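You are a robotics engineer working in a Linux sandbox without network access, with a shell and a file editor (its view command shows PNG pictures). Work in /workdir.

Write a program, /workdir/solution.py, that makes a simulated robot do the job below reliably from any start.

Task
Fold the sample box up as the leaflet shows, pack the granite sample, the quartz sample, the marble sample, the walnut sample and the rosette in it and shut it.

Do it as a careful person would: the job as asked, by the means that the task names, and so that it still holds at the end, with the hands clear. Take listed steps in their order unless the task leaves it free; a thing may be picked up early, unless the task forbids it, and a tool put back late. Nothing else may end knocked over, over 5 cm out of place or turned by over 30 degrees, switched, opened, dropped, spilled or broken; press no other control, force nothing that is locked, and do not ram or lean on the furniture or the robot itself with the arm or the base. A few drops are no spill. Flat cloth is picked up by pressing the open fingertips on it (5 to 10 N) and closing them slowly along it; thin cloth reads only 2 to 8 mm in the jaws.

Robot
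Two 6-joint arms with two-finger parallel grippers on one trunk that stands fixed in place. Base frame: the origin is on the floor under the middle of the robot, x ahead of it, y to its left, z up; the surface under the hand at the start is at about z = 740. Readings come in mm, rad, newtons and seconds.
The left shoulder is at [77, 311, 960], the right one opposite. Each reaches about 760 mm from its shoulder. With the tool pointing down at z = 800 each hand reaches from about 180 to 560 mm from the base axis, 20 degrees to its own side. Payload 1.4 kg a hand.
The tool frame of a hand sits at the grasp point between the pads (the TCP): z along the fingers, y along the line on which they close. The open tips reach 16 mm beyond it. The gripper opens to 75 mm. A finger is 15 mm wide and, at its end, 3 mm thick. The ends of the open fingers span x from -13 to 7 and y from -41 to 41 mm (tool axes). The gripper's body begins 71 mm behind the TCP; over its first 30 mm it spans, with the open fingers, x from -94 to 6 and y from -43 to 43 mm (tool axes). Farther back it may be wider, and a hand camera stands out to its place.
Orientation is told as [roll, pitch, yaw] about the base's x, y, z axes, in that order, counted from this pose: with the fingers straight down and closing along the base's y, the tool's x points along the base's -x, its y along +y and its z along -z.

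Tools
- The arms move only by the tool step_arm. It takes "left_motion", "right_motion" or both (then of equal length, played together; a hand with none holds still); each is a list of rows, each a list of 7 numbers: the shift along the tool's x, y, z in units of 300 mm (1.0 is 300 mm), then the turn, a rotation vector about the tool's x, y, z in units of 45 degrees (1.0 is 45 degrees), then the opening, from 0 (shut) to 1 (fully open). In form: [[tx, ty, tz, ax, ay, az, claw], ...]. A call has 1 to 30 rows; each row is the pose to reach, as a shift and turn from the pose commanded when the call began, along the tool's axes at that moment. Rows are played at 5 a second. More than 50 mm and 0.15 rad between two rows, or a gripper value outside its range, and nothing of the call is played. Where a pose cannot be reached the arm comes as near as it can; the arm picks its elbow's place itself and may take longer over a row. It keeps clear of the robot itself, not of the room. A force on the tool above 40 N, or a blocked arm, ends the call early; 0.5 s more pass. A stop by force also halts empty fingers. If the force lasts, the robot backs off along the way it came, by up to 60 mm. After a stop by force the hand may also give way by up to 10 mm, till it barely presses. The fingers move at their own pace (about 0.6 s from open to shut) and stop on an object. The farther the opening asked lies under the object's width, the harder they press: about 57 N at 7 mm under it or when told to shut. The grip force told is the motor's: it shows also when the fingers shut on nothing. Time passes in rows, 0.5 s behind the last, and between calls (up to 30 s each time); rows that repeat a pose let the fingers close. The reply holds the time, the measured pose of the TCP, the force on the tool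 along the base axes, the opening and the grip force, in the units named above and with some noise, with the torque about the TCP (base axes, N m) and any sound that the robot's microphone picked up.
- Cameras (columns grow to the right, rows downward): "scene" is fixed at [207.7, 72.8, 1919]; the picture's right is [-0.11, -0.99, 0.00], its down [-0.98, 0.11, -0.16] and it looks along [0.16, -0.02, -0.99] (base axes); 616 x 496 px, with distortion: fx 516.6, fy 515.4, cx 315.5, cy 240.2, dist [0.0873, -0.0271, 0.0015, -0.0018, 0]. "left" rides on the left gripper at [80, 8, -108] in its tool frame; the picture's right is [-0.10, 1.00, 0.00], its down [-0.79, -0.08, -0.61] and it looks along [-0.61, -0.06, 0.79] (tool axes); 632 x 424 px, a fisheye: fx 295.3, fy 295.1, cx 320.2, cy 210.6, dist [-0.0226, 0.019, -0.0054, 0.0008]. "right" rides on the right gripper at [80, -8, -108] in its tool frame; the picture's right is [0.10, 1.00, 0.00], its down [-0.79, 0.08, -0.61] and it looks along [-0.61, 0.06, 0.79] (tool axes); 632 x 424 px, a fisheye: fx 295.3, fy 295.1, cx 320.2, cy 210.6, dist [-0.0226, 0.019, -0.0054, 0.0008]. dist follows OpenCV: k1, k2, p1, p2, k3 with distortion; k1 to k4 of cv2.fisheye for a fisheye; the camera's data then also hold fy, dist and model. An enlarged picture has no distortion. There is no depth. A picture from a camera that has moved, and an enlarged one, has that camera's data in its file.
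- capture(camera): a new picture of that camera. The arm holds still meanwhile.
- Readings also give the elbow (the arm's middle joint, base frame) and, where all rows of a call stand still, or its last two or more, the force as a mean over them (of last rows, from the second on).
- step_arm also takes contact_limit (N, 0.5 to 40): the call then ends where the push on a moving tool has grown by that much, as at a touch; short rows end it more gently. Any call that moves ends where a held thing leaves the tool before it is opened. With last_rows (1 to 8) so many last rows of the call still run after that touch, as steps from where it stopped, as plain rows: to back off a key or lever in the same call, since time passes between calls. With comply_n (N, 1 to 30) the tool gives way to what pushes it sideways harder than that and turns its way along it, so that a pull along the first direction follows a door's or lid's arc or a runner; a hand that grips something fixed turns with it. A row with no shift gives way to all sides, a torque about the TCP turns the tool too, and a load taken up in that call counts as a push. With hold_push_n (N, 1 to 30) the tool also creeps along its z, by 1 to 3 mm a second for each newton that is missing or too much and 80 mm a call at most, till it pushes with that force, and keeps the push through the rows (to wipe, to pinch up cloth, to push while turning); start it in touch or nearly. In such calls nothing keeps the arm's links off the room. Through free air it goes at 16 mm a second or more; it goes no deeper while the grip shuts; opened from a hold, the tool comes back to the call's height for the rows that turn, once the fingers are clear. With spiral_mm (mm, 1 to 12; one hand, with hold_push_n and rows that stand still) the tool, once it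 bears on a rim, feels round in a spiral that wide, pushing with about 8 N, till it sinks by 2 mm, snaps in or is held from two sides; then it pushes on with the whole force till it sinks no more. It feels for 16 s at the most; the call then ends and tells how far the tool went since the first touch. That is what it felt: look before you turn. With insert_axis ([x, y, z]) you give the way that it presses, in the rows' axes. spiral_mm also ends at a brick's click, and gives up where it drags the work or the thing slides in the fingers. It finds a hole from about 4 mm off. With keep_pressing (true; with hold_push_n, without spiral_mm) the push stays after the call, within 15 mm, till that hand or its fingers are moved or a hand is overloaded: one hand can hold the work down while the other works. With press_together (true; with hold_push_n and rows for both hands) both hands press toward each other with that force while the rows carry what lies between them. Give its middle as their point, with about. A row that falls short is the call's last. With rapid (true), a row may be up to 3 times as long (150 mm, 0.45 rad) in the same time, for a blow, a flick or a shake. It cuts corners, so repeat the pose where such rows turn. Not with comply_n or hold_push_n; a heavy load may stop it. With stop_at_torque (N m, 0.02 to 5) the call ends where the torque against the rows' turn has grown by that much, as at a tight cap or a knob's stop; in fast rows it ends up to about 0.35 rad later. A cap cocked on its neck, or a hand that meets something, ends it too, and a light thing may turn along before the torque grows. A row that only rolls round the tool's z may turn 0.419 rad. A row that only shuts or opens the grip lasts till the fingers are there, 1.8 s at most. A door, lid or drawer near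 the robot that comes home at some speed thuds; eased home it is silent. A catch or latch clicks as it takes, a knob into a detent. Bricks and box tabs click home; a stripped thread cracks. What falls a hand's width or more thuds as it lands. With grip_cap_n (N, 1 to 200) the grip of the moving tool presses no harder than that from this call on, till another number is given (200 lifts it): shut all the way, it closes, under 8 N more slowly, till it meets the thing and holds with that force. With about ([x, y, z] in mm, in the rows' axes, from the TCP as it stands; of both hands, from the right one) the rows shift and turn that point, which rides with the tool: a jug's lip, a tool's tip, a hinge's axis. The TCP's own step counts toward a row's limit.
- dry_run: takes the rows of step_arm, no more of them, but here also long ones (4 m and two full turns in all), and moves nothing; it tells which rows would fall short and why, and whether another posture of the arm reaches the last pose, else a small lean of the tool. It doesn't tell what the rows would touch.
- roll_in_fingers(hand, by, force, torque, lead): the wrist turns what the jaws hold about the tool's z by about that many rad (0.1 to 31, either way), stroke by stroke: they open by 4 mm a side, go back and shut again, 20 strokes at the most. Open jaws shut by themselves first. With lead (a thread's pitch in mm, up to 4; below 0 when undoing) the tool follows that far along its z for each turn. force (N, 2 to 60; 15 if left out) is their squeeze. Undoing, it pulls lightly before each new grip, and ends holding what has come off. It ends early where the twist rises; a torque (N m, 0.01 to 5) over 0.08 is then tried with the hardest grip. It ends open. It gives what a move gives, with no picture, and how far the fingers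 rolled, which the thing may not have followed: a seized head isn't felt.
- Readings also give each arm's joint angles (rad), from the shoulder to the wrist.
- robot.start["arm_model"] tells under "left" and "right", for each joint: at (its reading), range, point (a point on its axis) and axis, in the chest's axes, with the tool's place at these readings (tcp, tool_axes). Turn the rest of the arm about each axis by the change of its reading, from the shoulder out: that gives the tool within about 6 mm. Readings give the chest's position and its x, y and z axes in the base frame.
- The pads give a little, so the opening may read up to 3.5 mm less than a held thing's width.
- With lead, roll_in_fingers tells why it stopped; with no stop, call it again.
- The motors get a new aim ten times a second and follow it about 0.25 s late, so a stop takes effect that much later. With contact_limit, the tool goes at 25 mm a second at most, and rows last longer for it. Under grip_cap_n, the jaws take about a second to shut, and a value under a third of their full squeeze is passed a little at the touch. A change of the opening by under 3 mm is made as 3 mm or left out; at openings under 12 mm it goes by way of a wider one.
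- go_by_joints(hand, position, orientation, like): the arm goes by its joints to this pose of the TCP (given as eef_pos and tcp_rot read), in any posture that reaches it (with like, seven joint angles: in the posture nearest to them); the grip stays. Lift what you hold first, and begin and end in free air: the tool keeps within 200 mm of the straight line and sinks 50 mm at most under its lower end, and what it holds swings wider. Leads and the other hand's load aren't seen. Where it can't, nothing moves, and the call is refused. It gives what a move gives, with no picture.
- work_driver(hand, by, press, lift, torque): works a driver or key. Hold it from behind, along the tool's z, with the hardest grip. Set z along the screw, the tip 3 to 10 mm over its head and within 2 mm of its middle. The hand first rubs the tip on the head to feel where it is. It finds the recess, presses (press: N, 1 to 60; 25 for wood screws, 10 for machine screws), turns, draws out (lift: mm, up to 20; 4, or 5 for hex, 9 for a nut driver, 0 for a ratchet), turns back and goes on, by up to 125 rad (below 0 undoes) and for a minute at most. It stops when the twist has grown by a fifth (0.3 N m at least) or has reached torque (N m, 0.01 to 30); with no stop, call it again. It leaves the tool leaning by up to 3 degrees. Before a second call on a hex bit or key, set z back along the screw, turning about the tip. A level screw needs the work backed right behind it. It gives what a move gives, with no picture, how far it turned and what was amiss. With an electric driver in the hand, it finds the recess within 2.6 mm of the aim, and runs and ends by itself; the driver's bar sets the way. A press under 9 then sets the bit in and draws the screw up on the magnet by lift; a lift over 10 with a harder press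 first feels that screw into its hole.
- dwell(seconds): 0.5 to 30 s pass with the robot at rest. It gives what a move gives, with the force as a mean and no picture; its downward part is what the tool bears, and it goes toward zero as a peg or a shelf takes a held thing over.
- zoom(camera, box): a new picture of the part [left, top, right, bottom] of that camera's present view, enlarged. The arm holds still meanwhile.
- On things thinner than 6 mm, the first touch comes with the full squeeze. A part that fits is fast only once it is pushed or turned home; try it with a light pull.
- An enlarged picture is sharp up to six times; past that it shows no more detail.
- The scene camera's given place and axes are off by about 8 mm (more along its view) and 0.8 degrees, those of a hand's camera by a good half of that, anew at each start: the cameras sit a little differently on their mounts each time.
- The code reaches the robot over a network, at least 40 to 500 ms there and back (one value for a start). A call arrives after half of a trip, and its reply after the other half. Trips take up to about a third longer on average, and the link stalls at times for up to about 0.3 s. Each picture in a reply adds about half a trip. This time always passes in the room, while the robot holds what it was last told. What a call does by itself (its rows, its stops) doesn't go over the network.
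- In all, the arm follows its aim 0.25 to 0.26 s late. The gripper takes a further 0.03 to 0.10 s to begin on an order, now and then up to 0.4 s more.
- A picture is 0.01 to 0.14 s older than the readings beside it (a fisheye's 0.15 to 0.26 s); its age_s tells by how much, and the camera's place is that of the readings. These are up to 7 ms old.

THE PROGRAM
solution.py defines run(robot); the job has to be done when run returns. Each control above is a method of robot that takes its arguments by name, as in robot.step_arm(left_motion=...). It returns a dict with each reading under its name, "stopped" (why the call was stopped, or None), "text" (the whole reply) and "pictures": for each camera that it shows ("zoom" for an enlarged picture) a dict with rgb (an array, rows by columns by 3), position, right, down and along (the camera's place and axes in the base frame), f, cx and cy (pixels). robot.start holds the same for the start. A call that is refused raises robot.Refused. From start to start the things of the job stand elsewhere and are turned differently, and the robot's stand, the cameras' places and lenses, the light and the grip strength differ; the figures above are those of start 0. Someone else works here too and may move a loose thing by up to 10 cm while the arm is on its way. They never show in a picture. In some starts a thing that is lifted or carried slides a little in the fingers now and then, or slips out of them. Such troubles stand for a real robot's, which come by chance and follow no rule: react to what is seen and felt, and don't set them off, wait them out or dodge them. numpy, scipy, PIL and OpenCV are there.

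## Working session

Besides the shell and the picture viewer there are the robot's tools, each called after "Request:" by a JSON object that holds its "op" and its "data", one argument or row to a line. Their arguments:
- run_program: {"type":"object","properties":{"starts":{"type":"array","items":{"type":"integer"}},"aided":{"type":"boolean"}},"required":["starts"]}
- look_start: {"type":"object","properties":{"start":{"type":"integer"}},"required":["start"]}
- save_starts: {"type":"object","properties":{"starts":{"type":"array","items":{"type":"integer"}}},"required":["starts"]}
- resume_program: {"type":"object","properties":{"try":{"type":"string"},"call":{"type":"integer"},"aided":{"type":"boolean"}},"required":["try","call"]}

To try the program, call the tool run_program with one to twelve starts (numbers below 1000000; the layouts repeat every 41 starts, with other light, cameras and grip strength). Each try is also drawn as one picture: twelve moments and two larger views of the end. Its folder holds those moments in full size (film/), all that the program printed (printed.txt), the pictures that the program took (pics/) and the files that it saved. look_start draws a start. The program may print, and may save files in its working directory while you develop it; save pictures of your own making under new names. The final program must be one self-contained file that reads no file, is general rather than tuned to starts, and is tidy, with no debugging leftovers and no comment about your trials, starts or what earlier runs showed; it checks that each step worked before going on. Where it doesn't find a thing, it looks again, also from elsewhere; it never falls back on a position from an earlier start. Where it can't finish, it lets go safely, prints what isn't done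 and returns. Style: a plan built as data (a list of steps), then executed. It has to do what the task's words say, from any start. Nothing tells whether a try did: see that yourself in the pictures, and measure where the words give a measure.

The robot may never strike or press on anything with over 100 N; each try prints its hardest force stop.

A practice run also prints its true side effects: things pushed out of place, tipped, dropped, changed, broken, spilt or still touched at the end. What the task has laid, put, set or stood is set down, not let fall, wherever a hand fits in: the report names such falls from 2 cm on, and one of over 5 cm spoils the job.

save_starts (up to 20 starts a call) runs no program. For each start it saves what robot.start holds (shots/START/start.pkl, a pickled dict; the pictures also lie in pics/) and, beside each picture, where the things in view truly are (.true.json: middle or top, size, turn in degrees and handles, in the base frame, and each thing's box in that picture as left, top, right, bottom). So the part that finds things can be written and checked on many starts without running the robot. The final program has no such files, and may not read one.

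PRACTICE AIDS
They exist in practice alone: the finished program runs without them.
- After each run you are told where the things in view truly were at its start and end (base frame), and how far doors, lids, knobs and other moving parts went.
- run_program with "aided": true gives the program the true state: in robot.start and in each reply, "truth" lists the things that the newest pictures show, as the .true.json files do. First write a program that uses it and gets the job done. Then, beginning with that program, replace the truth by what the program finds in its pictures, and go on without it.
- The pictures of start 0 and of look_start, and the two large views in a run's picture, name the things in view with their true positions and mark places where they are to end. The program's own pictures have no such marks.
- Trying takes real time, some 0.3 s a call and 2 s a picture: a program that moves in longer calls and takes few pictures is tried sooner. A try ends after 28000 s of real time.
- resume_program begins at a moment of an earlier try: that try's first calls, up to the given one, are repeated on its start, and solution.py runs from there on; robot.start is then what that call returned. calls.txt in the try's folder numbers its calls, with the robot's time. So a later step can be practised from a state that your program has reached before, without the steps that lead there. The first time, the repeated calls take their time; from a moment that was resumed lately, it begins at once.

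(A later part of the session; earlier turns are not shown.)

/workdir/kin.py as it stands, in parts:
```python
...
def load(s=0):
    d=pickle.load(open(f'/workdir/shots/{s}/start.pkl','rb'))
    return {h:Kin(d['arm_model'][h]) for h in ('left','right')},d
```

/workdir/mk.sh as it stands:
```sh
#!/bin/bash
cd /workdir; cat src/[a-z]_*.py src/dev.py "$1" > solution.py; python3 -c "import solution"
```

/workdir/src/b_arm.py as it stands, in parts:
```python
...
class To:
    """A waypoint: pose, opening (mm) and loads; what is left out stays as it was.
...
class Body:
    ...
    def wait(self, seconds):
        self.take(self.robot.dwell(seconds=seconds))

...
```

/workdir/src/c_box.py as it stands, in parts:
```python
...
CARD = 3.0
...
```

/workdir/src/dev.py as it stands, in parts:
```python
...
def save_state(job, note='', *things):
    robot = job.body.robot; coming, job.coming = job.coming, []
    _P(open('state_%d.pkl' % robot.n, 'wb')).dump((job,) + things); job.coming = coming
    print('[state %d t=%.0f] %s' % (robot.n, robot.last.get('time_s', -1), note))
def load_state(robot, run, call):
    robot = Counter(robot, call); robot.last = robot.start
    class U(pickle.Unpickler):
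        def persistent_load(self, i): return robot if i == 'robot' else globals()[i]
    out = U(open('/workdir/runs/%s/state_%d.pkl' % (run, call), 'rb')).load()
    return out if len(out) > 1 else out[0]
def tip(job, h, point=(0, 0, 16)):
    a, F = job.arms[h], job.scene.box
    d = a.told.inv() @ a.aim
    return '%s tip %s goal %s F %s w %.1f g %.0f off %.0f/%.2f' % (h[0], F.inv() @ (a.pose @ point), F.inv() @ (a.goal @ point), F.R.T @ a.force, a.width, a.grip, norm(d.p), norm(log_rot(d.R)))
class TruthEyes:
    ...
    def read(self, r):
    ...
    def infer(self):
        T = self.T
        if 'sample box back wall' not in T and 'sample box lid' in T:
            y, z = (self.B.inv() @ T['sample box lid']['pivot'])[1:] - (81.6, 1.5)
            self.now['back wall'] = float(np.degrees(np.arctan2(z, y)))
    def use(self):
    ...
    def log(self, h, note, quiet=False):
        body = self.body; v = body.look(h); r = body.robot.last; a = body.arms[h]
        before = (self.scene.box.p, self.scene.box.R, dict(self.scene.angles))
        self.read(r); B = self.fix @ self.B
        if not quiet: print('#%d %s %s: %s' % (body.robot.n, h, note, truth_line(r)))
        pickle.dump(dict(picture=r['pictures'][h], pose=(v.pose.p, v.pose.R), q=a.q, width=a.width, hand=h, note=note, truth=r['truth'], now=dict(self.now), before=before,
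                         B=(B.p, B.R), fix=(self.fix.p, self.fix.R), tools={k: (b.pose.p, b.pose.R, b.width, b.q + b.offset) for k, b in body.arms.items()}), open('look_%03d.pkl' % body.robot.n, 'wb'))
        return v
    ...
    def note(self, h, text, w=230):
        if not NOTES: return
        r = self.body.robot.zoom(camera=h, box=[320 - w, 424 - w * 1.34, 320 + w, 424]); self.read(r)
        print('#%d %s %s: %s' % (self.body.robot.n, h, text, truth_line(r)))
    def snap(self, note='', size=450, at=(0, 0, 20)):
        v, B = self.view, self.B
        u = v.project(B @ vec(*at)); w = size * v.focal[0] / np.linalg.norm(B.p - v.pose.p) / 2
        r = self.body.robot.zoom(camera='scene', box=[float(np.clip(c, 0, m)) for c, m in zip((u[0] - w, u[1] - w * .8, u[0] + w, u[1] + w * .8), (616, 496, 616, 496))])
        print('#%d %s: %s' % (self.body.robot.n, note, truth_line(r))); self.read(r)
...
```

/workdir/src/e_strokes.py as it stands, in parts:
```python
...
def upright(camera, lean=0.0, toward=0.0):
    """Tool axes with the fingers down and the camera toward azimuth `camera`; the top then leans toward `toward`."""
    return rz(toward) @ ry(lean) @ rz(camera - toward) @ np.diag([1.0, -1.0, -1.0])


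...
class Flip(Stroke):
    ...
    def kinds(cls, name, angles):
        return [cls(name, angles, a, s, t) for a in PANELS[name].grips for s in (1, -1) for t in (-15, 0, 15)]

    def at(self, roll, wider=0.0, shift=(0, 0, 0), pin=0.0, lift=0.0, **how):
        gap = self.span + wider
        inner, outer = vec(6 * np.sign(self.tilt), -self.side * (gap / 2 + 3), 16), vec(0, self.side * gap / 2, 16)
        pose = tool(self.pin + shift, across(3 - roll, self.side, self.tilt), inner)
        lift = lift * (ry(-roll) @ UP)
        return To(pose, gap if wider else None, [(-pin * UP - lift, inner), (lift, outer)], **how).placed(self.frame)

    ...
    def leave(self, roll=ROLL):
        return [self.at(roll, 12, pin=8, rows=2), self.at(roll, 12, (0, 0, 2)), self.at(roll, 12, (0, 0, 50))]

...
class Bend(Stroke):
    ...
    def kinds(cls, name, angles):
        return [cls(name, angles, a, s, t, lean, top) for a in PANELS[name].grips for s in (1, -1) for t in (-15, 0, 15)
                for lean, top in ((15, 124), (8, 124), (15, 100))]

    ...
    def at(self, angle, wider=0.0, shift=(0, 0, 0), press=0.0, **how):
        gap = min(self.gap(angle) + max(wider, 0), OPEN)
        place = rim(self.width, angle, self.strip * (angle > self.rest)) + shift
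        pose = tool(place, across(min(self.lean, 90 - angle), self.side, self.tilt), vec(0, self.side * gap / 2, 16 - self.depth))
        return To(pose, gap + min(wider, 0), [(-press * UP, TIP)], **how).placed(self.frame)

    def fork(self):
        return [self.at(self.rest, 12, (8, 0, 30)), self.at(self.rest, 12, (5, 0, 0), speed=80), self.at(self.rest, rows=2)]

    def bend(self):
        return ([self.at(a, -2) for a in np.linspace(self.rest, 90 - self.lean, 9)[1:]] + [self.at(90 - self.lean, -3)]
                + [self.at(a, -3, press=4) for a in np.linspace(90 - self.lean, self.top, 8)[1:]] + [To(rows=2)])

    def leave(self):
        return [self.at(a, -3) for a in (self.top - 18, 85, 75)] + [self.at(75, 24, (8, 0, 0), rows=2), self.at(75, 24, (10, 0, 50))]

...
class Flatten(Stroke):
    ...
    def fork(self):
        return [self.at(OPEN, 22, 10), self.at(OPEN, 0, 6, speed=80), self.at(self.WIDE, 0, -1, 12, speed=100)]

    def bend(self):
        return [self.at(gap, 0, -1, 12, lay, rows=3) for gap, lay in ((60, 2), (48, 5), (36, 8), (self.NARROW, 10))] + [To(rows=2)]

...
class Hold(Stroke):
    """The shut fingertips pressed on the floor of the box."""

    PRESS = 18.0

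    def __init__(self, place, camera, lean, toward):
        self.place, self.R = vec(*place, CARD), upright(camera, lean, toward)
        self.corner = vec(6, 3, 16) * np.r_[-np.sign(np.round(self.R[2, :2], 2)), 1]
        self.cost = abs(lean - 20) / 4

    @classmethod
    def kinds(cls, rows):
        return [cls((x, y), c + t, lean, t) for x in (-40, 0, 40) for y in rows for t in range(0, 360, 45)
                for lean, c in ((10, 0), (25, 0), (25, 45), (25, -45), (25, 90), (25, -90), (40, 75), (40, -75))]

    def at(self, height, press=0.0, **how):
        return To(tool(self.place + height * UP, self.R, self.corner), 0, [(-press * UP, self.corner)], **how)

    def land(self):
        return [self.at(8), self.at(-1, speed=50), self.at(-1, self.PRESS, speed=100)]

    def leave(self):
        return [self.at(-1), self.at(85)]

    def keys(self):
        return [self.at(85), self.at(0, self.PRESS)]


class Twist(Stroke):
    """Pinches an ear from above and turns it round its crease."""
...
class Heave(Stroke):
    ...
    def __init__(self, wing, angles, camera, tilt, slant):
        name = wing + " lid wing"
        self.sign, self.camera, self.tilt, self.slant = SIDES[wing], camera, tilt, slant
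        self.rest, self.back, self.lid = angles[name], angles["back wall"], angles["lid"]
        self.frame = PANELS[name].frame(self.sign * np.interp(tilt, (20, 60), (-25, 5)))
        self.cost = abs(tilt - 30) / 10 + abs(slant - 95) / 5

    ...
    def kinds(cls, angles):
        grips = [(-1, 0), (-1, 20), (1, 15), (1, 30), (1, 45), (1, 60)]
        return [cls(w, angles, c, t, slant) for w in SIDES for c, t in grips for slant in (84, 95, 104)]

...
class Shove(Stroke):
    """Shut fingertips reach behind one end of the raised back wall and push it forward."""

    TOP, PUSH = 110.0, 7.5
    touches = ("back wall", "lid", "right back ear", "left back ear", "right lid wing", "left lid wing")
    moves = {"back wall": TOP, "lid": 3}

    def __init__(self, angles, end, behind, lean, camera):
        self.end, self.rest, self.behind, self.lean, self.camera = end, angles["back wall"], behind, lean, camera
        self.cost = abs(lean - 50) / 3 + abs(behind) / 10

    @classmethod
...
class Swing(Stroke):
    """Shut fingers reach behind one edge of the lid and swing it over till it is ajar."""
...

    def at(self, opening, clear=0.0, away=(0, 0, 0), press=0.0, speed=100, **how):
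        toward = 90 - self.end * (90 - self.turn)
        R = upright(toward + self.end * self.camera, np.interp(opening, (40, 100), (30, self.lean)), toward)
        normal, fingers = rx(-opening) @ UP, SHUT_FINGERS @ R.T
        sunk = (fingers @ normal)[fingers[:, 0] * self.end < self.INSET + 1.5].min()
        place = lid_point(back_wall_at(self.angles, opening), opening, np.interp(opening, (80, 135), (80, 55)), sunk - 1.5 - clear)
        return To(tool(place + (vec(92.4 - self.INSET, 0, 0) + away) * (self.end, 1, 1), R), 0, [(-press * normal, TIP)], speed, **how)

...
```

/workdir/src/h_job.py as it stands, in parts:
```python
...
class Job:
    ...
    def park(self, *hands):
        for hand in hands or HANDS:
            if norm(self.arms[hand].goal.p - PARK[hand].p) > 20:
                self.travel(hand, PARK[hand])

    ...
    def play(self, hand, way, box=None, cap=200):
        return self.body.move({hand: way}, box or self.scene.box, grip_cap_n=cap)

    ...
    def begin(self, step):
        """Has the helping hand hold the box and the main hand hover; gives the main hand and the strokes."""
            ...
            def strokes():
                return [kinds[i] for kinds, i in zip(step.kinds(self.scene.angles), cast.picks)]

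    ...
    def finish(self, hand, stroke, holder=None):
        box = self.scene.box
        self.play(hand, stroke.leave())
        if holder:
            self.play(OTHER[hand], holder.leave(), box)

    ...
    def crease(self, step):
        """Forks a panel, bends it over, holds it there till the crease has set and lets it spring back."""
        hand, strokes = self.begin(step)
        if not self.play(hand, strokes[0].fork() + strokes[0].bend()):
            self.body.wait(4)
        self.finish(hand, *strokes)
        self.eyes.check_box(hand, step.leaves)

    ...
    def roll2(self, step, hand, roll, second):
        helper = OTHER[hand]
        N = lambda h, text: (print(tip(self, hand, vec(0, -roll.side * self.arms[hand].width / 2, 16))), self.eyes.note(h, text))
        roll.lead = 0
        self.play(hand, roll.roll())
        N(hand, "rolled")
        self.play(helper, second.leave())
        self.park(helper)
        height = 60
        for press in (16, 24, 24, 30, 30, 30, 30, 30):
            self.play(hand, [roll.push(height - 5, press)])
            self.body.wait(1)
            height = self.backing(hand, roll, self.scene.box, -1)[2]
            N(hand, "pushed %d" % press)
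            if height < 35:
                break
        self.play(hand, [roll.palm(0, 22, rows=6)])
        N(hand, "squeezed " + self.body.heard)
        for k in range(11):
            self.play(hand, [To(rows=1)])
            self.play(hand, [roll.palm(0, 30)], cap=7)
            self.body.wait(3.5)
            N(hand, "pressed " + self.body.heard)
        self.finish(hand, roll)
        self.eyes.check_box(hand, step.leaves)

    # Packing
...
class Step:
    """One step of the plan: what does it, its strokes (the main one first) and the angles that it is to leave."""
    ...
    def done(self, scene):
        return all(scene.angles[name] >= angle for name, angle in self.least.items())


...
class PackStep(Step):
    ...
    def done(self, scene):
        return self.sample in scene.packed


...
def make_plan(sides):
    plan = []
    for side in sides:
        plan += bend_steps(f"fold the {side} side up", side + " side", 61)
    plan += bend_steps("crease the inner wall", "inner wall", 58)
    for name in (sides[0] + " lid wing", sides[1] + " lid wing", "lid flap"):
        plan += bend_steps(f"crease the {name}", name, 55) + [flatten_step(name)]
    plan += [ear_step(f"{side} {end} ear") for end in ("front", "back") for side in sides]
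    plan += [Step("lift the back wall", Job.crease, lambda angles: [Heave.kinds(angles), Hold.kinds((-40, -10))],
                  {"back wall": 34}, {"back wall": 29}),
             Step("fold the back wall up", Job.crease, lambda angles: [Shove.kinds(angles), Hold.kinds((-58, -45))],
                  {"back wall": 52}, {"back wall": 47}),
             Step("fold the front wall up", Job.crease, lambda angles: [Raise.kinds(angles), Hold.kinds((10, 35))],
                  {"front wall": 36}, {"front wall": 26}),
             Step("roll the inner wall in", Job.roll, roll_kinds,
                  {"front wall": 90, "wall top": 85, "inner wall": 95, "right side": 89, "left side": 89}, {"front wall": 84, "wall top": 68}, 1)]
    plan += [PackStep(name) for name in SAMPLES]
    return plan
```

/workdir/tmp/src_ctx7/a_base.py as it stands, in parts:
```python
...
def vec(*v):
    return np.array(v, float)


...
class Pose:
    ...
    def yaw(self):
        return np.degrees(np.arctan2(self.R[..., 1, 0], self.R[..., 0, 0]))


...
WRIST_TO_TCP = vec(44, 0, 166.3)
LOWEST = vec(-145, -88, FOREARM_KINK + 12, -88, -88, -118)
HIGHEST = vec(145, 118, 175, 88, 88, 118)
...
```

```bash
cd /workdir && python3 -c "
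import pickle;d=pickle.load(open('/workdir/shots/0/start.pkl','rb'));m=d['arm_model']['left'];print(str(m)[:700])"; sed -i 's/FOREARM_KINK + 12/FOREARM_KINK + 24/' src/a_base.py; sed -i 's/{"back wall": 52}, {"back wall": 47}/{"back wall": 48}, {"back wall": 40}/' src/h_job.py
python3 - <<'E'
s=open('/workdir/src/e_strokes.py').read()
s=s.replace("for gap, lay in ((60, 2), (48, 5), (36, 8), (self.NARROW, 10))]","for gap, lay in ((60, 3), (48, 8), (36, 12), (self.NARROW, 16))]")
open('/workdir/src/e_strokes.py','w').write(s)
E
cat > exp/e46.py <<'E'
def run(robot):
    job = load_state(robot, '082_start39', 352)
    sc = job.scene
    plan = make_plan(job.sides)[21:23]
    for i, step in enumerate(plan):
        job.coming = plan[i + 1:]
        save_state(job, 'before %s' % step.title)
        for _ in range(min(step.tries, 2)):
            if step.done(sc): break
            step.do(job, step)
        if not step.done(sc):
            print('FAILED', step.title); break
    job.park(); job.eyes.snap('end')
    save_state(job, 'end')
E
python3 - <<'E'
s=open('/workdir/src/h_job.py').read()
s=s.replace('''            N(hand, "pressed " + self.body.heard)
''','''            N(hand, "pressed " + self.body.heard)
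            if self.body.heard.count("click") > 1:
                break
''')
open('/workdir/src/h_job.py','w').write(s)
E
./mk.sh exp/e46.py
```

```text
{'at': [-0.59289, 0.43022, 0.0, 1.41127, 1.2898, 1.58197, -0.59079], 'range': [[-2.58309, 3.01942], [-1.53589, 2.05949], [0.0, 0.0], [0.03491, 3.05433], [-1.53589, 1.53589], [0.03491, 3.10669], [-2.05949, 2.05949]], 'point': [[60.0, 300.0, -40.9], [76.6, 311.2, 0.0], [76.6, 311.2, 0.0], [167.9, 372.7, 239.9], [377.0, 513.5, 232.3], [410.4, 536.1, 158.7], [377.7, 514.5, 123.0]], 'axis': [[0.0, 0.0, -1.0], [-0.5587, 0.8293, 0.0], [0.0, 0.0, 0.0], [-0.5587, 0.8293, 0.0], [-0.5587, 0.8293, 0.0], [0.8293, 0.5587, 0.0103], [-0.0023, -0.015, 0.9999]], 'slides': [False, False, False, False, False, False, False], 'tcp': [334.0, 516.4, -8.1], 'tool_axes': [[-1.0, -0.0022, -0.0023], [-0.0022, 0.9999, 0
```

Request:
{"op": "resume_program", "data": {
  "try": "082_start39",
  "call": 352,
  "aided": true
}}

```text
start 39: the program ran to its end; ended at 992 s after 84 calls; force stops 0; side effects: none; picture: runs/084_start39/film.png
truly, at the start (base frame, mm): sample box middle [420.0, -113.0, 741.0], turned -165.0 degrees; granite sample middle [377.0, 186.0, 750.0], turned 70.0 degrees; sample box inside top [420.0, -114.0, 743.0], turned -165.0 degrees; quartz sample middle [477.0, 130.0, 750.0], turned -102.0 degrees; marble sample middle [259.0, 308.0, 750.0], turned 135.0 degrees; walnut sample middle [607.0, 226.0, 749.0], turned -94.0 degrees; rosette middle [506.0, 245.0, 750.0], turned -142.0 degrees; sample box right front ear middle [275.0, -39.0, 741.0], turned to -0.0 degrees (shut 90.0, open 0.0); sample box inner wall middle [378.0, 47.0, 741.0], turned to -0.0 degrees (shut 90.0, open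 0.0); sample box right side middle [301.0, -143.0, 741.0], turned to 0.0 degrees (shut 90.0, open 0.0); sample box front wall middle [393.0, -9.0, 741.0], turned to -0.0 degrees (shut 90.0, open 0.0); sample box wall top middle [386.0, 19.0, 741.0], turned to -0.0 degrees (shut 90.0, open 0.0); sample box left front ear middle [511.0, 22.0, 741.0], turned to -0.0 degrees (shut 90.0, open 0.0); sample box right back ear middle [328.0, -246.0, 741.0], turned to 0.0 degrees (shut 90.0, open 0.0); sample box back wall middle [447.0, -216.0, 741.0], turned to -0.0 degrees (shut 90.0, open 0.0); sample box left side middle [538.0, -82.0, 741.0], turned to 0.0 degrees (shut 90.0, open 0.0)
truly, at the end (base frame, mm): sample box middle [403.0, -150.0, 741.0], turned -152.0 degrees; granite sample middle [377.0, 186.0, 750.0], turned 70.0 degrees; sample box inside top [404.0, -151.0, 743.0], turned -152.0 degrees; quartz sample middle [477.0, 130.0, 750.0], turned -102.0 degrees; marble sample middle [259.0, 308.0, 750.0], turned 135.0 degrees; walnut sample middle [607.0, 226.0, 749.0], turned -94.0 degrees; rosette middle [506.0, 245.0, 750.0], turned -142.0 degrees; sample box right lid wing middle [419.0, -379.0, 775.0], turned to 84.4 degrees (shut 90.0, open 0.0); sample box right back ear middle [383.0, -265.0, 768.0], turned to 61.5 degrees (shut 90.0, open 0.0); sample box lid flap middle [536.0, -399.0, 783.0], turned to 90.4 degrees (shut 90.0, open 0.0); sample box right side middle [318.0, -195.0, 767.0], turned to 88.7 degrees (shut 90.0, open 0.0); sample box lid middle [501.0, -334.0, 755.0], turned to -1.5 degrees (shut 90.0, open 0.0); sample box back wall middle [453.0, -244.0, 745.0], turned to 6.9 degrees (shut 90.0, open 0.0); sample box left lid wing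 middle [583.0, -292.0, 775.0], turned to 90.6 degrees (shut 90.0, open 0.0); sample box left back ear middle [509.0, -197.0, 768.0], turned to 62.7 degrees (shut 90.0, open 0.0)
truly, parts that move: sample box right front ear turns from 90 (shut) to 0 (open) degrees: -0 at the start, -0 to 112.1 on the way, 89.6 at the end; sample box inner wall turns from 90 (shut) to 0 (open) degrees: -0 at the start, -0 to 123 on the way, 100.2 at the end; sample box right side turns from 90 (shut) to 0 (open) degrees: 0 at the start, 0 to 92 on the way, 88.7 at the end; sample box front wall turns from 90 (shut) to 0 (open) degrees: -0 at the start, -0 to 96.9 on the way, 89.6 at the end; sample box wall top turns from 90 (shut) to 0 (open) degrees: -0 at the start, -1.4 to 79.9 on the way, 78.8 at the end; sample box left front ear turns from 90 (shut) to 0 (open) degrees: -0 at the start, -0 to 112.2 on the way, 89.6 at the end; sample box right back ear turns from 90 (shut) to 0 (open) degrees: 0 at the start, 0 to 104.4 on the way, 61.5 at the end; sample box back wall turns from 90 (shut) to 0 (open) degrees: -0 at the start, -0.1 to 96.9 on the way, 6.9 at the end
7] w 37.9 g 6 off 113/0.35
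#397 left pushed 24: box [407, -155, 741] y209 t0 LFE=100 WT=4 IW=96 FW=91 LS=82 RFE=91 LBE=67 RS=79 BW=26
l tip [-54.7 -46.1  47.1] goal [-58.  -50.   46.4] F [-0.1 -0.  16.4] w 36.1 g 7 off 115/0.35
#400 left pushed 24: box [407, -155, 741] y209 t0 LFE=98 WT=4 IW=104 FW=90 LS=84 RFE=90 LBE=67 RS=80 BW=21
l tip [-54.9 -49.9  37.6] goal [-58.  -52.6  42.1] F [-0.4  2.4 15.6] w 32.8 g 3 off 118/0.37
#403 left pushed 30: box [407, -155, 741] y209 t0 LFE=90 WT=14 IW=112 FW=90 LS=83 RFE=90 LBE=63 RS=83 BW=19
l tip [-54.3 -56.1  29.5] goal [-58.  -58.5  32.6] F [-0.3  0.1 19.7] w 26.6 g 7 off 127/0.38
#406 left pushed 30: box [407, -155, 741] y209 t0 LFE=90 WT=25 IW=115 FW=89 LS=85 RFE=90 RS=85 LBE=63 BW=14
l tip [-57.2 -63.7  27.5] goal [-58.  -69.1  16.7] F [-0.1 -6.7 24.8] w 16.9 g 40 off 104/0.22
#408 left squeezed : box [407, -155, 741] y209 t0 LFE=90 WT=43 IW=118 FW=90 LS=87 RFE=90 RS=87 LBE=63 BW=11
l tip [-57.4 -72.8  24.9] goal [-58.  -73.1  16.7] F [ 1.9  0.9 26.7] w 8.9 g 9 off 111/0.23
#412 left pressed : box [407, -155, 741] y209 t0 LFE=90 WT=61 IW=118 FW=90 LS=88 RFE=90 RS=88 LBE=63 BW=8
l tip [-57.2 -72.9  24.3] goal [-58.  -73.1  16.7] F [ 0.5 -1.  27.2] w 8.9 g 9 off 111/0.23
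#416 left pressed : box [407, -155, 742] y208 t0 LFE=90 WT=64 IW=115 FW=90 LS=88 RFE=90 RS=88 LBE=63 BW=8
l tip [-57.2 -72.8  23.9] goal [-58.  -73.1  16.7] F [ 0.8 -0.8 26.9] w 9.0 g 10 off 110/0.24
#420 left pressed : box [407, -155, 742] y208 t0 LFE=90 WT=68 IW=112 FW=90 LS=88 RFE=90 RS=88 LBE=63 BW=8
l tip [-57.2 -72.6  23.9] goal [-58.  -73.   16.7] F [ 1.  -0.6 26.5] w 9.1 g 9 off 110/0.24
#424 left pressed : box [407, -155, 742] y208 t0 LFE=90 WT=72 IW=109 FW=90 LS=88 RFE=90 RS=88 LBE=63 BW=8
l tip [-57.6 -72.6  23.5] goal [-58.  -73.   16.7] F [ 0.4 -2.  27.3] w 9.2 g 10 off 110/0.23
#428 left pressed : box [407, -155, 742] y208 t0 LFE=90 WT=77 IW=104 FW=90 LS=89 RFE=90 RS=89 LBE=63 BW=7
  <431 dwell of 0 rows: None | heard: click, click>
l tip [-57.2 -72.3  23.3] goal [-58.  -72.9  16.7] F [ 0.6  0.7 26.7] w 9.4 g 10 off 110/0.24
#432 left pressed click, click: box [407, -155, 741] y208 t0 LFE=90 WT=80 IW=100 FW=90 LS=89 RFE=90 RS=89 LBE=63 BW=7
#434 left {'front wall': 90, 'wall top': 85, 'inner wall': 95, 'right side': 89, 'left side': 89}: box [403, -150, 741] y208 t0 WT=79 LFE=90 IW=100 FW=90 LS=89 RFE=90 LBE=63 RS=89 BW=7
#436 end: box [403, -150, 741] y208 t0 RW=84 RBE=62 FLAP=90 RS=89 BW=7 RFE=90 LW=91 LBE=63
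[state 436 t=-1] end
```

```bash
cd /workdir; cut -c1-160 runs/084_start39/printed.txt | grep -v "^l tip\|^r tip" | head -40
```

```text
[state 352 t=814] before fold the front wall up
#362 left {'front wall': 36}: box [405, -82, 741] y224 t0 IW=52 RBE=63 RS=63 FW=39 BW=45 LFE=63 RFE=63 RW=84
[state 362 t=-1] before roll the inner wall in
70 0 lead 0.0 l tip [-59.7 -86.   35.9] goal [-58.  -84.3  39.4] F [-1.4 -5.1 -0.2] w 71.2 g 1 off 27/0.10
24 1 lead 0.0 l tip [-57.9 -81.4  39.5] goal [-58.  -84.1  39.9] F [-1.8 -0.6  8.1] w 24.2 g 4 off 94/0.31
24 1 lead -2.0575006675507894 l tip [-59.6 -82.6  38.8] goal [-58.  -86.2  39.9] F [-0.4 -0.  10.8] w 24.2 g 4 off 97/0.32
#379 left beak: box [403, -153, 741] y209 t0 LFE=112 IW=60 FW=96 LS=65 LBE=62 BW=42 RBE=63 RS=65
#383 right A: box [403, -155, 741] y208 t0 LFE=104 LBE=77 LS=83 WT=4 IW=68 FW=92 BW=39 LW=91 RFE=110
#387 right B: box [405, -154, 741] y209 t0 RS=92 LFE=89 WT=6 FW=89 IW=85 RBE=91 RFE=90 LS=78 BW=35
[state 387 t=-1] B
#389 left rolled: box [407, -155, 741] y209 t0 RS=92 LFE=98 WT=4 IW=71 FW=90 RBE=91 RFE=90 LS=74 BW=35
#394 left pushed 16: box [407, -155, 741] y209 t0 LFE=101 WT=5 IW=89 FW=91 LS=79 RFE=92 LBE=68 RS=79 BW=30
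#397 left pushed 24: box [407, -155, 741] y209 t0 LFE=100 WT=4 IW=96 FW=91 LS=82 RFE=91 LBE=67 RS=79 BW=26
#400 left pushed 24: box [407, -155, 741] y209 t0 LFE=98 WT=4 IW=104 FW=90 LS=84 RFE=90 LBE=67 RS=80 BW=21
#403 left pushed 30: box [407, -155, 741] y209 t0 LFE=90 WT=14 IW=112 FW=90 LS=83 RFE=90 LBE=63 RS=83 BW=19
#406 left pushed 30: box [407, -155, 741] y209 t0 LFE=90 WT=25 IW=115 FW=89 LS=85 RFE=90 RS=85 LBE=63 BW=14
#408 left squeezed : box [407, -155, 741] y209 t0 LFE=90 WT=43 IW=118 FW=90 LS=87 RFE=90 RS=87 LBE=63 BW=11
#412 left pressed : box [407, -155, 741] y209 t0 LFE=90 WT=61 IW=118 FW=90 LS=88 RFE=90 RS=88 LBE=63 BW=8
#416 left pressed : box [407, -155, 742] y208 t0 LFE=90 WT=64 IW=115 FW=90 LS=88 RFE=90 RS=88 LBE=63 BW=8
#420 left pressed : box [407, -155, 742] y208 t0 LFE=90 WT=68 IW=112 FW=90 LS=88 RFE=90 RS=88 LBE=63 BW=8
#424 left pressed : box [407, -155, 742] y208 t0 LFE=90 WT=72 IW=109 FW=90 LS=88 RFE=90 RS=88 LBE=63 BW=8
#428 left pressed : box [407, -155, 742] y208 t0 LFE=90 WT=77 IW=104 FW=90 LS=89 RFE=90 RS=89 LBE=63 BW=7
  <431 dwell of 0 rows: None | heard: click, click>
#432 left pressed click, click: box [407, -155, 741] y208 t0 LFE=90 WT=80 IW=100 FW=90 LS=89 RFE=90 RS=89 LBE=63 BW=7
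#434 left {'front wall': 90, 'wall top': 85, 'inner wall': 95, 'right side': 89, 'left side': 89}: box [403, -150, 741] y208 t0 WT=79 LFE=90 IW=100 FW=90 LS=89 
#436 end: box [403, -150, 741] y208 t0 RW=84 RBE=62 FLAP=90 RS=89 BW=7 RFE=90 LW=91 LBE=63
[state 436 t=-1] end
```

```bash
cd /workdir; grep -n "^#\|^\[state" runs/058_start39/printed.txt | cut -c1-150 | tail -14; grep "^#" runs/065_start39/printed.txt runs/071_start39/printed.txt | cut -c18-160 | head -24
```

```text
18:#413 left rolled: box [455, -174, 741] y203 t0 WT=-3 FW=45 IW=65 RFE=65 RS=66 LFE=65 RBE=73 BW=48 LS=66
21:#415 left rolled: box [457, -177, 741] y202 t0 WT=-3 FW=45 IW=65 RFE=65 RS=66 LFE=65 RBE=73 BW=48 LS=66
24:#419 left squeezed: box [457, -177, 741] y202 t0 WT=-3 FW=45 IW=65 LFE=65 RFE=65 LS=66 RS=66 RW=63 LBE=73
27:#421 left squeezed: box [457, -177, 741] y202 t0 WT=-3 FW=45 IW=65 LFE=65 RFE=65 LS=66 RS=66 RW=63 LBE=73
29:#423 left squeezed: box [457, -177, 741] y202 t0 WT=-3 FW=45 IW=65 LFE=65 RFE=65 LS=66 RS=66 RW=63 LBE=73
31:#425 left squeezed: box [458, -181, 741] y202 t0 WT=-3 FW=46 IW=65 LFE=65 RFE=66 LS=66 RS=66 RW=63 LBE=73
32:[state 425 t=-1] squeezed
34:#427 left palm: box [459, -189, 741] y204 t0 WT=-3 FW=46 IW=65 LFE=66 RFE=66 LS=66 RS=66 RW=63 LBE=73
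36:#430 left pressed : box [459, -191, 741] y205 t0 WT=-3 FW=46 IW=65 LFE=66 RFE=66 LS=66 RS=66 RW=63 LBE=73
38:#432 left pressed : box [459, -191, 741] y205 t0 WT=-3 FW=46 IW=65 LFE=66 RFE=66 LS=66 RS=66 RW=63 LBE=73
40:#434 left pressed : box [459, -191, 741] y205 t0 WT=-3 FW=46 IW=65 LFE=66 RFE=66 LS=66 RS=66 RW=63 LBE=73
41:#436 left {'front wall': 90, 'wall top': 85, 'inner wall': 95, 'right side': 89, 'left side': 89}: box [461, -194, 741] y205 t0 IW=65 WT=-3 FW=46 L
43:[state 436 t=-1] end
44:#440 end: box [461, -194, 741] y205 t0 RW=63 RBE=73 FLAP=70 RS=66 BW=47 RFE=66 LW=64 LBE=73
printed.txt:#403 left beak: box [414, -87, 741] y206 t0 IW=64 FW=94 RFE=110 LS=66 LBE=73 BW=50 LFE=110 RS=66
printed.txt:#407 right A: box [414, -88, 741] y205 t0 WT=4 LS=92 IW=67 FW=91 LBE=89 RFE=108 LFE=109 BW=49 RS=66
printed.txt:#411 right B: box [417, -88, 741] y206 t0 WT=5 RS=92 FW=89 IW=85 RFE=90 RBE=89 LFE=89 BW=47 RW=63
printed.txt:#413 left rolled: box [417, -87, 741] y206 t0 IW=64 RS=92 FW=86 RFE=90 RBE=89 LFE=88 BW=47 RW=63
printed.txt:#415 left rolled: box [417, -87, 741] y206 t0 IW=64 RS=92 FW=89 RFE=90 RBE=89 LFE=93 BW=47 RW=63
printed.txt:#417 left rolled: box [418, -88, 741] y206 t0 WT=4 IW=68 RS=92 FW=90 RFE=90 RBE=89 LFE=96 BW=47 RW=63
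printed.txt:#419 left rolled: box [418, -88, 741] y206 t0 WT=5 IW=73 RS=92 FW=91 RFE=90 RBE=89 LFE=98 BW=47 RW=63
printed.txt:#422 left alone: box [423, -95, 741] y205 t0 WT=3 IW=81 FW=90 RFE=90 LFE=96 RS=77 LS=76 RBE=76 BW=47
printed.txt:#424 left squeezed: box [425, -98, 741] y205 t0 WT=5 IW=84 FW=91 RFE=92 LFE=99 RS=78 LS=78 RBE=76 BW=46
printed.txt:#426 left squeezed: box [425, -98, 741] y205 t0 IW=89 WT=4 FW=91 RFE=92 LFE=99 RS=78 LS=79 RBE=76 BW=45
printed.txt:#428 left squeezed: box [425, -98, 741] y205 t0 WT=3 IW=95 FW=91 RFE=91 LFE=98 RS=79 LS=80 RBE=76 BW=45
printed.txt:#430 left squeezed: box [425, -98, 741] y205 t0 IW=102 FW=91 RFE=90 LFE=97 RS=80 LS=81 RBE=77 BW=45
printed.txt:#432 left palm: box [425, -98, 741] y205 t0 WT=4 IW=101 FW=91 RFE=91 LFE=97 RS=80 LS=82 RBE=77 BW=45
printed.txt:#435 left pressed : box [422, -100, 741] y205 t0 WT=7 IW=107 FW=91 RFE=91 LFE=95 RS=82 LS=84 RBE=78 BW=45
printed.txt:#437 left pressed : box [422, -100, 741] y205 t0 WT=7 IW=109 FW=90 RFE=91 LFE=91 RS=82 LS=82 RBE=79 BW=45
printed.txt:#439 left pressed : box [422, -100, 741] y205 t0 WT=7 IW=109 FW=90 RFE=91 LFE=91 RS=82 LS=82 RBE=79 BW=45
printed.txt:#441 left {'front wall': 90, 'wall top': 85, 'inner wall': 95, 'right side': 89, 'left side': 89}: box [434, -123, 741] y208 t0 IW=
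printed.txt:#443 end: box [434, -123, 741] y208 t0 RW=63 FLAP=70 RBE=73 RS=71 BW=45 RFE=73
printed.txt:#413 left rolled: box [418, -88, 741] y206 t0 RS=92 WT=4 IW=72 RFE=90 FW=90 RBE=89 BW=47 RW=63 LS=74
printed.txt:#418 left pushed 16: box [418, -87, 741] y206 t0 IW=93 WT=4 RFE=90 FW=90 RS=79 LS=80 RBE=76 BW=45 LBE=77 RW=63
printed.txt:#421 left pushed 24: box [417, -87, 741] y206 t0 WT=6 IW=104 RFE=90 FW=90 RS=80 LS=84 RBE=77 BW=45 LBE=80 RW=63
printed.txt:#424 left pushed 24: box [417, -87, 741] y206 t0 IW=114 WT=21 FW=90 RFE=90 RS=84 LS=84 RBE=81 BW=45 LBE=81
printed.txt:#426 left squeezed : box [418, -88, 741] y206 t0 IW=116 WT=38 FW=89 RFE=90 RS=86 LS=86 RBE=83 BW=45 LBE=83
printed.txt:#430 left pressed : box [419, -89, 742] y206 t0 WT=59 IW=118 FW=90 RFE=90 RS=88 LS=88 RBE=85 BW=45 LBE=85
```

```bash
cd /workdir && python3 - <<'E'
s=open('src/e_strokes.py').read()
s=s.replace("for slant in (84, 95, 104)]","for slant in (98, 106)]").replace("abs(slant - 95) / 5","abs(slant - 98) / 5")
s=s.replace('''    PRESS = 18.0

    def __init__(self, place, camera, lean, toward):
        self.place, self.R = vec(*place, CARD), upright(camera, lean, toward)''','''    def __init__(self, place, camera, lean, toward, press):
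        self.place, self.R, self.press = vec(*place, CARD), upright(camera, lean, toward), press''')
s=s.replace('''    def kinds(cls, rows):
        return [cls((x, y), c + t, lean, t) for''','''    def kinds(cls, rows, press=18.0):
        return [cls((x, y), c + t, lean, t, press) for''')
s=s.replace("self.at(-1, self.PRESS, speed=100)]","self.at(-1, self.press, speed=100)]").replace("self.at(0, self.PRESS)]\n\n\nclass Twist","self.at(0, self.press)]\n\n\nclass Twist")
s=s.replace("TOP, PUSH = 110.0, 7.5","TOP, PUSH = 112.0, 11.0")
s=s.replace('''    def at(self, opening, clear=0.0, away=(0, 0, 0), press=0.0, speed=100, **how):''','''    def at(self, opening, clear=0.0, away=(0, 0, 0), press=0.0, speed=100, **how):''')
open('src/e_strokes.py','w').write(s)
s=open('src/h_job.py').read()
s=s.replace("Hold.kinds((-58, -45))]","Hold.kinds((-58, -45), 28)]").replace('{"back wall": 48}, {"back wall": 40}','{"back wall": 52}, {"back wall": 47}')
s=s.replace('''            self.body.wait(4)
        self.finish(hand, *strokes)''','''            self.body.wait(4)
        print(type(strokes[0]).__name__, tip(self, hand)); self.eyes.note(hand, 'top')
        self.finish(hand, *strokes)''')
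open('src/h_job.py','w').write(s)
E
cat > exp/e47.py <<'E'
def run(robot):
    job = load_state(robot, '082_start39', 304)
    sc = job.scene
    swing = Step("shut", None, lambda angles: [Swing.kinds(angles)], {}, {})
    plan = make_plan(job.sides)[19:23] + [swing]
    for i, step in enumerate(plan[:-1]):
        job.coming = plan[i + 1:]
        save_state(job, 'before %s' % step.title)
        for _ in range(min(step.tries, 2)):
            if step.done(sc): break
            step.do(job, step)
        if not step.done(sc):
            print('FAILED', step.title); return
    job.coming = []
    h, (s,) = job.begin(swing)
    save_state(job, 'hover', h, s); job.body.heard = ''
    def N(text):
        job.eyes.snap(text, 330, (0, 0, 60)); job.eyes.infer(); a = job.eyes.now
        print('      op %.0f BW %.0f' % (180 - a['back wall'] - a['lid'], a['back wall']), tip(job, h)[:82], job.body.heard)
    job.play(h, s.fork() + s.bend()[:-1] + [s.at(30, press=1.3), To(rows=2)]); N('ajar')
    save_state(job, 'ajar', h, s)
    for a, f, back in ((22, 1.7, 5), (17, 2, 7), (12, 2.5, 7), (6, 3, 3), (0, 4, 0)):
        job.play(h, [s.at(a, away=(0, back, 0), press=f, speed=30), To(rows=2)]); N('lower %d' % a)
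    for f in (8, 16):
        job.play(h, [s.at(0, press=f, speed=30), To(rows=4)]); N('press %d' % f)
    save_state(job, 'pressed', h, s)
    job.play(h, [s.at(0)] + s.leave()); N('left'); job.body.wait(5); N('later')
    job.eyes.log('left', 'after'); job.eyes.log('right', 'after'); job.eyes.use()
    save_state(job, 'end')
E
./mk.sh exp/e47.py; grep -n "PRESS" src/e_strokes.py | head
```

```text
572:    PRESS = 3.0
589:        return [self.at(-4, 8), self.at(-2, 0, self.PRESS, speed=40), self.at(self.length, 0, self.PRESS, speed=80), To(rows=2)]
```

Request:
{"op": "resume_program", "data": {
  "try": "082_start39",
  "call": 304,
  "aided": true
}}

```text
start 39: the program ran to its end; ended at 818 s after 48 calls; force stops 0; side effects: none; picture: runs/085_start39/film.png
truly, at the start (base frame, mm): sample box middle [420.0, -113.0, 741.0], turned -165.0 degrees; granite sample middle [377.0, 186.0, 750.0], turned 70.0 degrees; sample box inside top [420.0, -114.0, 743.0], turned -165.0 degrees; quartz sample middle [477.0, 130.0, 750.0], turned -102.0 degrees; marble sample middle [259.0, 308.0, 750.0], turned 135.0 degrees; walnut sample middle [607.0, 226.0, 749.0], turned -94.0 degrees; rosette middle [506.0, 245.0, 750.0], turned -142.0 degrees; sample box right front ear middle [275.0, -39.0, 741.0], turned to -0.0 degrees (shut 90.0, open 0.0); sample box inner wall middle [378.0, 47.0, 741.0], turned to -0.0 degrees (shut 90.0, open 0.0); sample box right side middle [301.0, -143.0, 741.0], turned to 0.0 degrees (shut 90.0, open 0.0); sample box front wall middle [393.0, -9.0, 741.0], turned to -0.0 degrees (shut 90.0, open 0.0); sample box wall top middle [386.0, 19.0, 741.0], turned to -0.0 degrees (shut 90.0, open 0.0); sample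 box left front ear middle [511.0, 22.0, 741.0], turned to -0.0 degrees (shut 90.0, open 0.0); sample box right back ear middle [328.0, -246.0, 741.0], turned to 0.0 degrees (shut 90.0, open 0.0); sample box back wall middle [447.0, -216.0, 741.0], turned to -0.0 degrees (shut 90.0, open 0.0); sample box left side middle [538.0, -82.0, 741.0], turned to 0.0 degrees (shut 90.0, open 0.0)
truly, at the end (base frame, mm): sample box middle [387.0, -79.0, 741.0], turned -149.0 degrees; granite sample middle [377.0, 186.0, 750.0], turned 70.0 degrees; sample box inside top [387.0, -80.0, 743.0], turned -149.0 degrees; quartz sample middle [477.0, 130.0, 750.0], turned -102.0 degrees; marble sample middle [259.0, 308.0, 750.0], turned 135.0 degrees; walnut sample middle [607.0, 226.0, 749.0], turned -94.0 degrees; rosette middle [506.0, 245.0, 750.0], turned -142.0 degrees; sample box right lid wing middle [389.0, -262.0, 850.0], turned to 88.5 degrees (shut 90.0, open 0.0); sample box left front ear middle [412.0, 44.0, 776.0], turned to 62.1 degrees (shut 90.0, open 0.0); sample box right back ear middle [361.0, -200.0, 776.0], turned to 64.7 degrees (shut 90.0, open 0.0); sample box left side middle [479.0, -23.0, 765.0], turned to 63.8 degrees (shut 90.0, open 0.0); sample box lid middle [474.0, -224.0, 834.0], turned to 0.2 degrees (shut 90.0, open 0.0); sample box front wall middle [331.0, 13.0, 742.0], turned to 0.2 degrees (shut 90.0, open 0.0); sample box inner wall middle [309.0, 50.0, 765.0], turned to 63.4 degrees (shut 90.0, open 0.0); sample box wall top middle [316.0, 38.0, 742.0], turned to 1.0 degrees (shut 90.0, open 0.0); sample box lid flap middle [493.0, -256.0, 904.0], turned to 90.4 degrees (shut 90.0, open 0.0)
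truly, parts that move: sample box right front ear turns from 90 (shut) to 0 (open) degrees: -0 at the start, -0 to 63.1 on the way, 62.6 at the end; sample box inner wall turns from 90 (shut) to 0 (open) degrees: -0 at the start, -0 to 63.5 on the way, 63.4 at the end; sample box right side turns from 90 (shut) to 0 (open) degrees: 0 at the start, 0 to 70.7 on the way, 64.3 at the end; sample box front wall turns from 90 (shut) to 0 (open) degrees: -0 at the start, -0 to 0.3 on the way, 0.2 at the end; sample box wall top turns from 90 (shut) to 0 (open) degrees: -0 at the start, -0 to 1 on the way, 1 at the end; sample box left front ear turns from 90 (shut) to 0 (open) degrees: -0 at the start, -0 to 62.5 on the way, 62.1 at the end; sample box right back ear turns from 90 (shut) to 0 (open) degrees: 0 at the start, 0 to 108.4 on the way, 64.7 at the end; sample box back wall turns from 90 (shut) to 0 (open) degrees: -0 at the start, -0.1 to 98.6 on the way, 98.6 at the end
[state 304 t=682] before lift the back wall
Heave r tip [-91.1 100.  121.6] goal [-90.   98.2 120.6] F [2.2 5.  0.1] w 2.2 g 54 off 24/0.08
#314 right top: box [345, -81, 741] y209 t0 LW=98 RFE=63 LBE=80 LFE=62 IW=63 RS=63 FLAP=90 LS=63
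#317 right {'back wall': 34}: box [345, -81, 741] y209 t0 LW=96 RFE=63 LFE=62 LID=-2 FLAP=90 LBE=63 IW=63 RS=63 LS=63 BW=31
[state 317 t=-1] before fold the back wall up
Shove r tip [99.4 43.4 39.5] goal [80.  72.3 43.1] F [2.3 3.8 0.4] w 0.0 g 41 off 27/0.10
#331 right top: box [379, -80, 741] y209 t0 RBE=102 LFE=62 BW=96 RW=92 LS=64 IW=63 RS=64
#334 right {'back wall': 52}: box [380, -80, 741] y209 t0 RW=92 LFE=62 RBE=62 LS=64 IW=63 FLAP=90
Shove r tip [98.7 43.4 40.5] goal [80.  72.3 43.1] F [1.1 5.7 2. ] w 0.0 g 42 off 27/0.11
#349 right top: box [385, -78, 741] y211 t0 RBE=108 LFE=62 BW=99 RW=88 LS=64 IW=63 RS=64
#352 right {'back wall': 52}: box [387, -79, 741] y211 t0 RW=88 LFE=62 RBE=65 LS=64 IW=63 FLAP=90
FAILED fold the back wall up
```

```bash
cd /workdir; cut -c1-150 runs/085_start39/printed.txt | grep -v "^l tip\|^r tip" | head -22
```

```text
[state 304 t=682] before lift the back wall
Heave r tip [-91.1 100.  121.6] goal [-90.   98.2 120.6] F [2.2 5.  0.1] w 2.2 g 54 off 24/0.08
#314 right top: box [345, -81, 741] y209 t0 LW=98 RFE=63 LBE=80 LFE=62 IW=63 RS=63 FLAP=90 LS=63
#317 right {'back wall': 34}: box [345, -81, 741] y209 t0 LW=96 RFE=63 LFE=62 LID=-2 FLAP=90 LBE=63 IW=63 RS=63 LS=63 BW=31
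[state 317 t=-1] before fold the back wall up
Shove r tip [99.4 43.4 39.5] goal [80.  72.3 43.1] F [2.3 3.8 0.4] w 0.0 g 41 off 27/0.10
#331 right top: box [379, -80, 741] y209 t0 RBE=102 LFE=62 BW=96 RW=92 LS=64 IW=63 RS=64
#334 right {'back wall': 52}: box [380, -80, 741] y209 t0 RW=92 LFE=62 RBE=62 LS=64 IW=63 FLAP=90
Shove r tip [98.7 43.4 40.5] goal [80.  72.3 43.1] F [1.1 5.7 2. ] w 0.0 g 42 off 27/0.11
#349 right top: box [385, -78, 741] y211 t0 RBE=108 LFE=62 BW=99 RW=88 LS=64 IW=63 RS=64
#352 right {'back wall': 52}: box [387, -79, 741] y211 t0 RW=88 LFE=62 RBE=65 LS=64 IW=63 FLAP=90
FAILED fold the back wall up
```

```bash
cd /workdir; cat > exp/e48.py <<'E'
def run(robot):
    job = load_state(robot, '085_start39', 317)
    sc = job.scene
    plan = make_plan(job.sides)[20:23]; job.coming = plan[1:]
    h, (s, hold) = job.begin(plan[0])
    print(h, s.end, s.behind, s.lean, s.camera, s.rest, sc.box.p, sc.box.yaw(), job.arms[h].q)
    save_state(job, 'hover', h, s, hold)
    job.play(h, s.fork()); print(tip(job, h)); job.eyes.note(h, 'forked')
    for to in s.bend()[1:-1]:
        job.play(h, [to, To(rows=2)]); print(tip(job, h), job.arms[h].q); job.eyes.note(h, 'step')
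E
./mk.sh exp/e48.py
```

```text
(no output)
```

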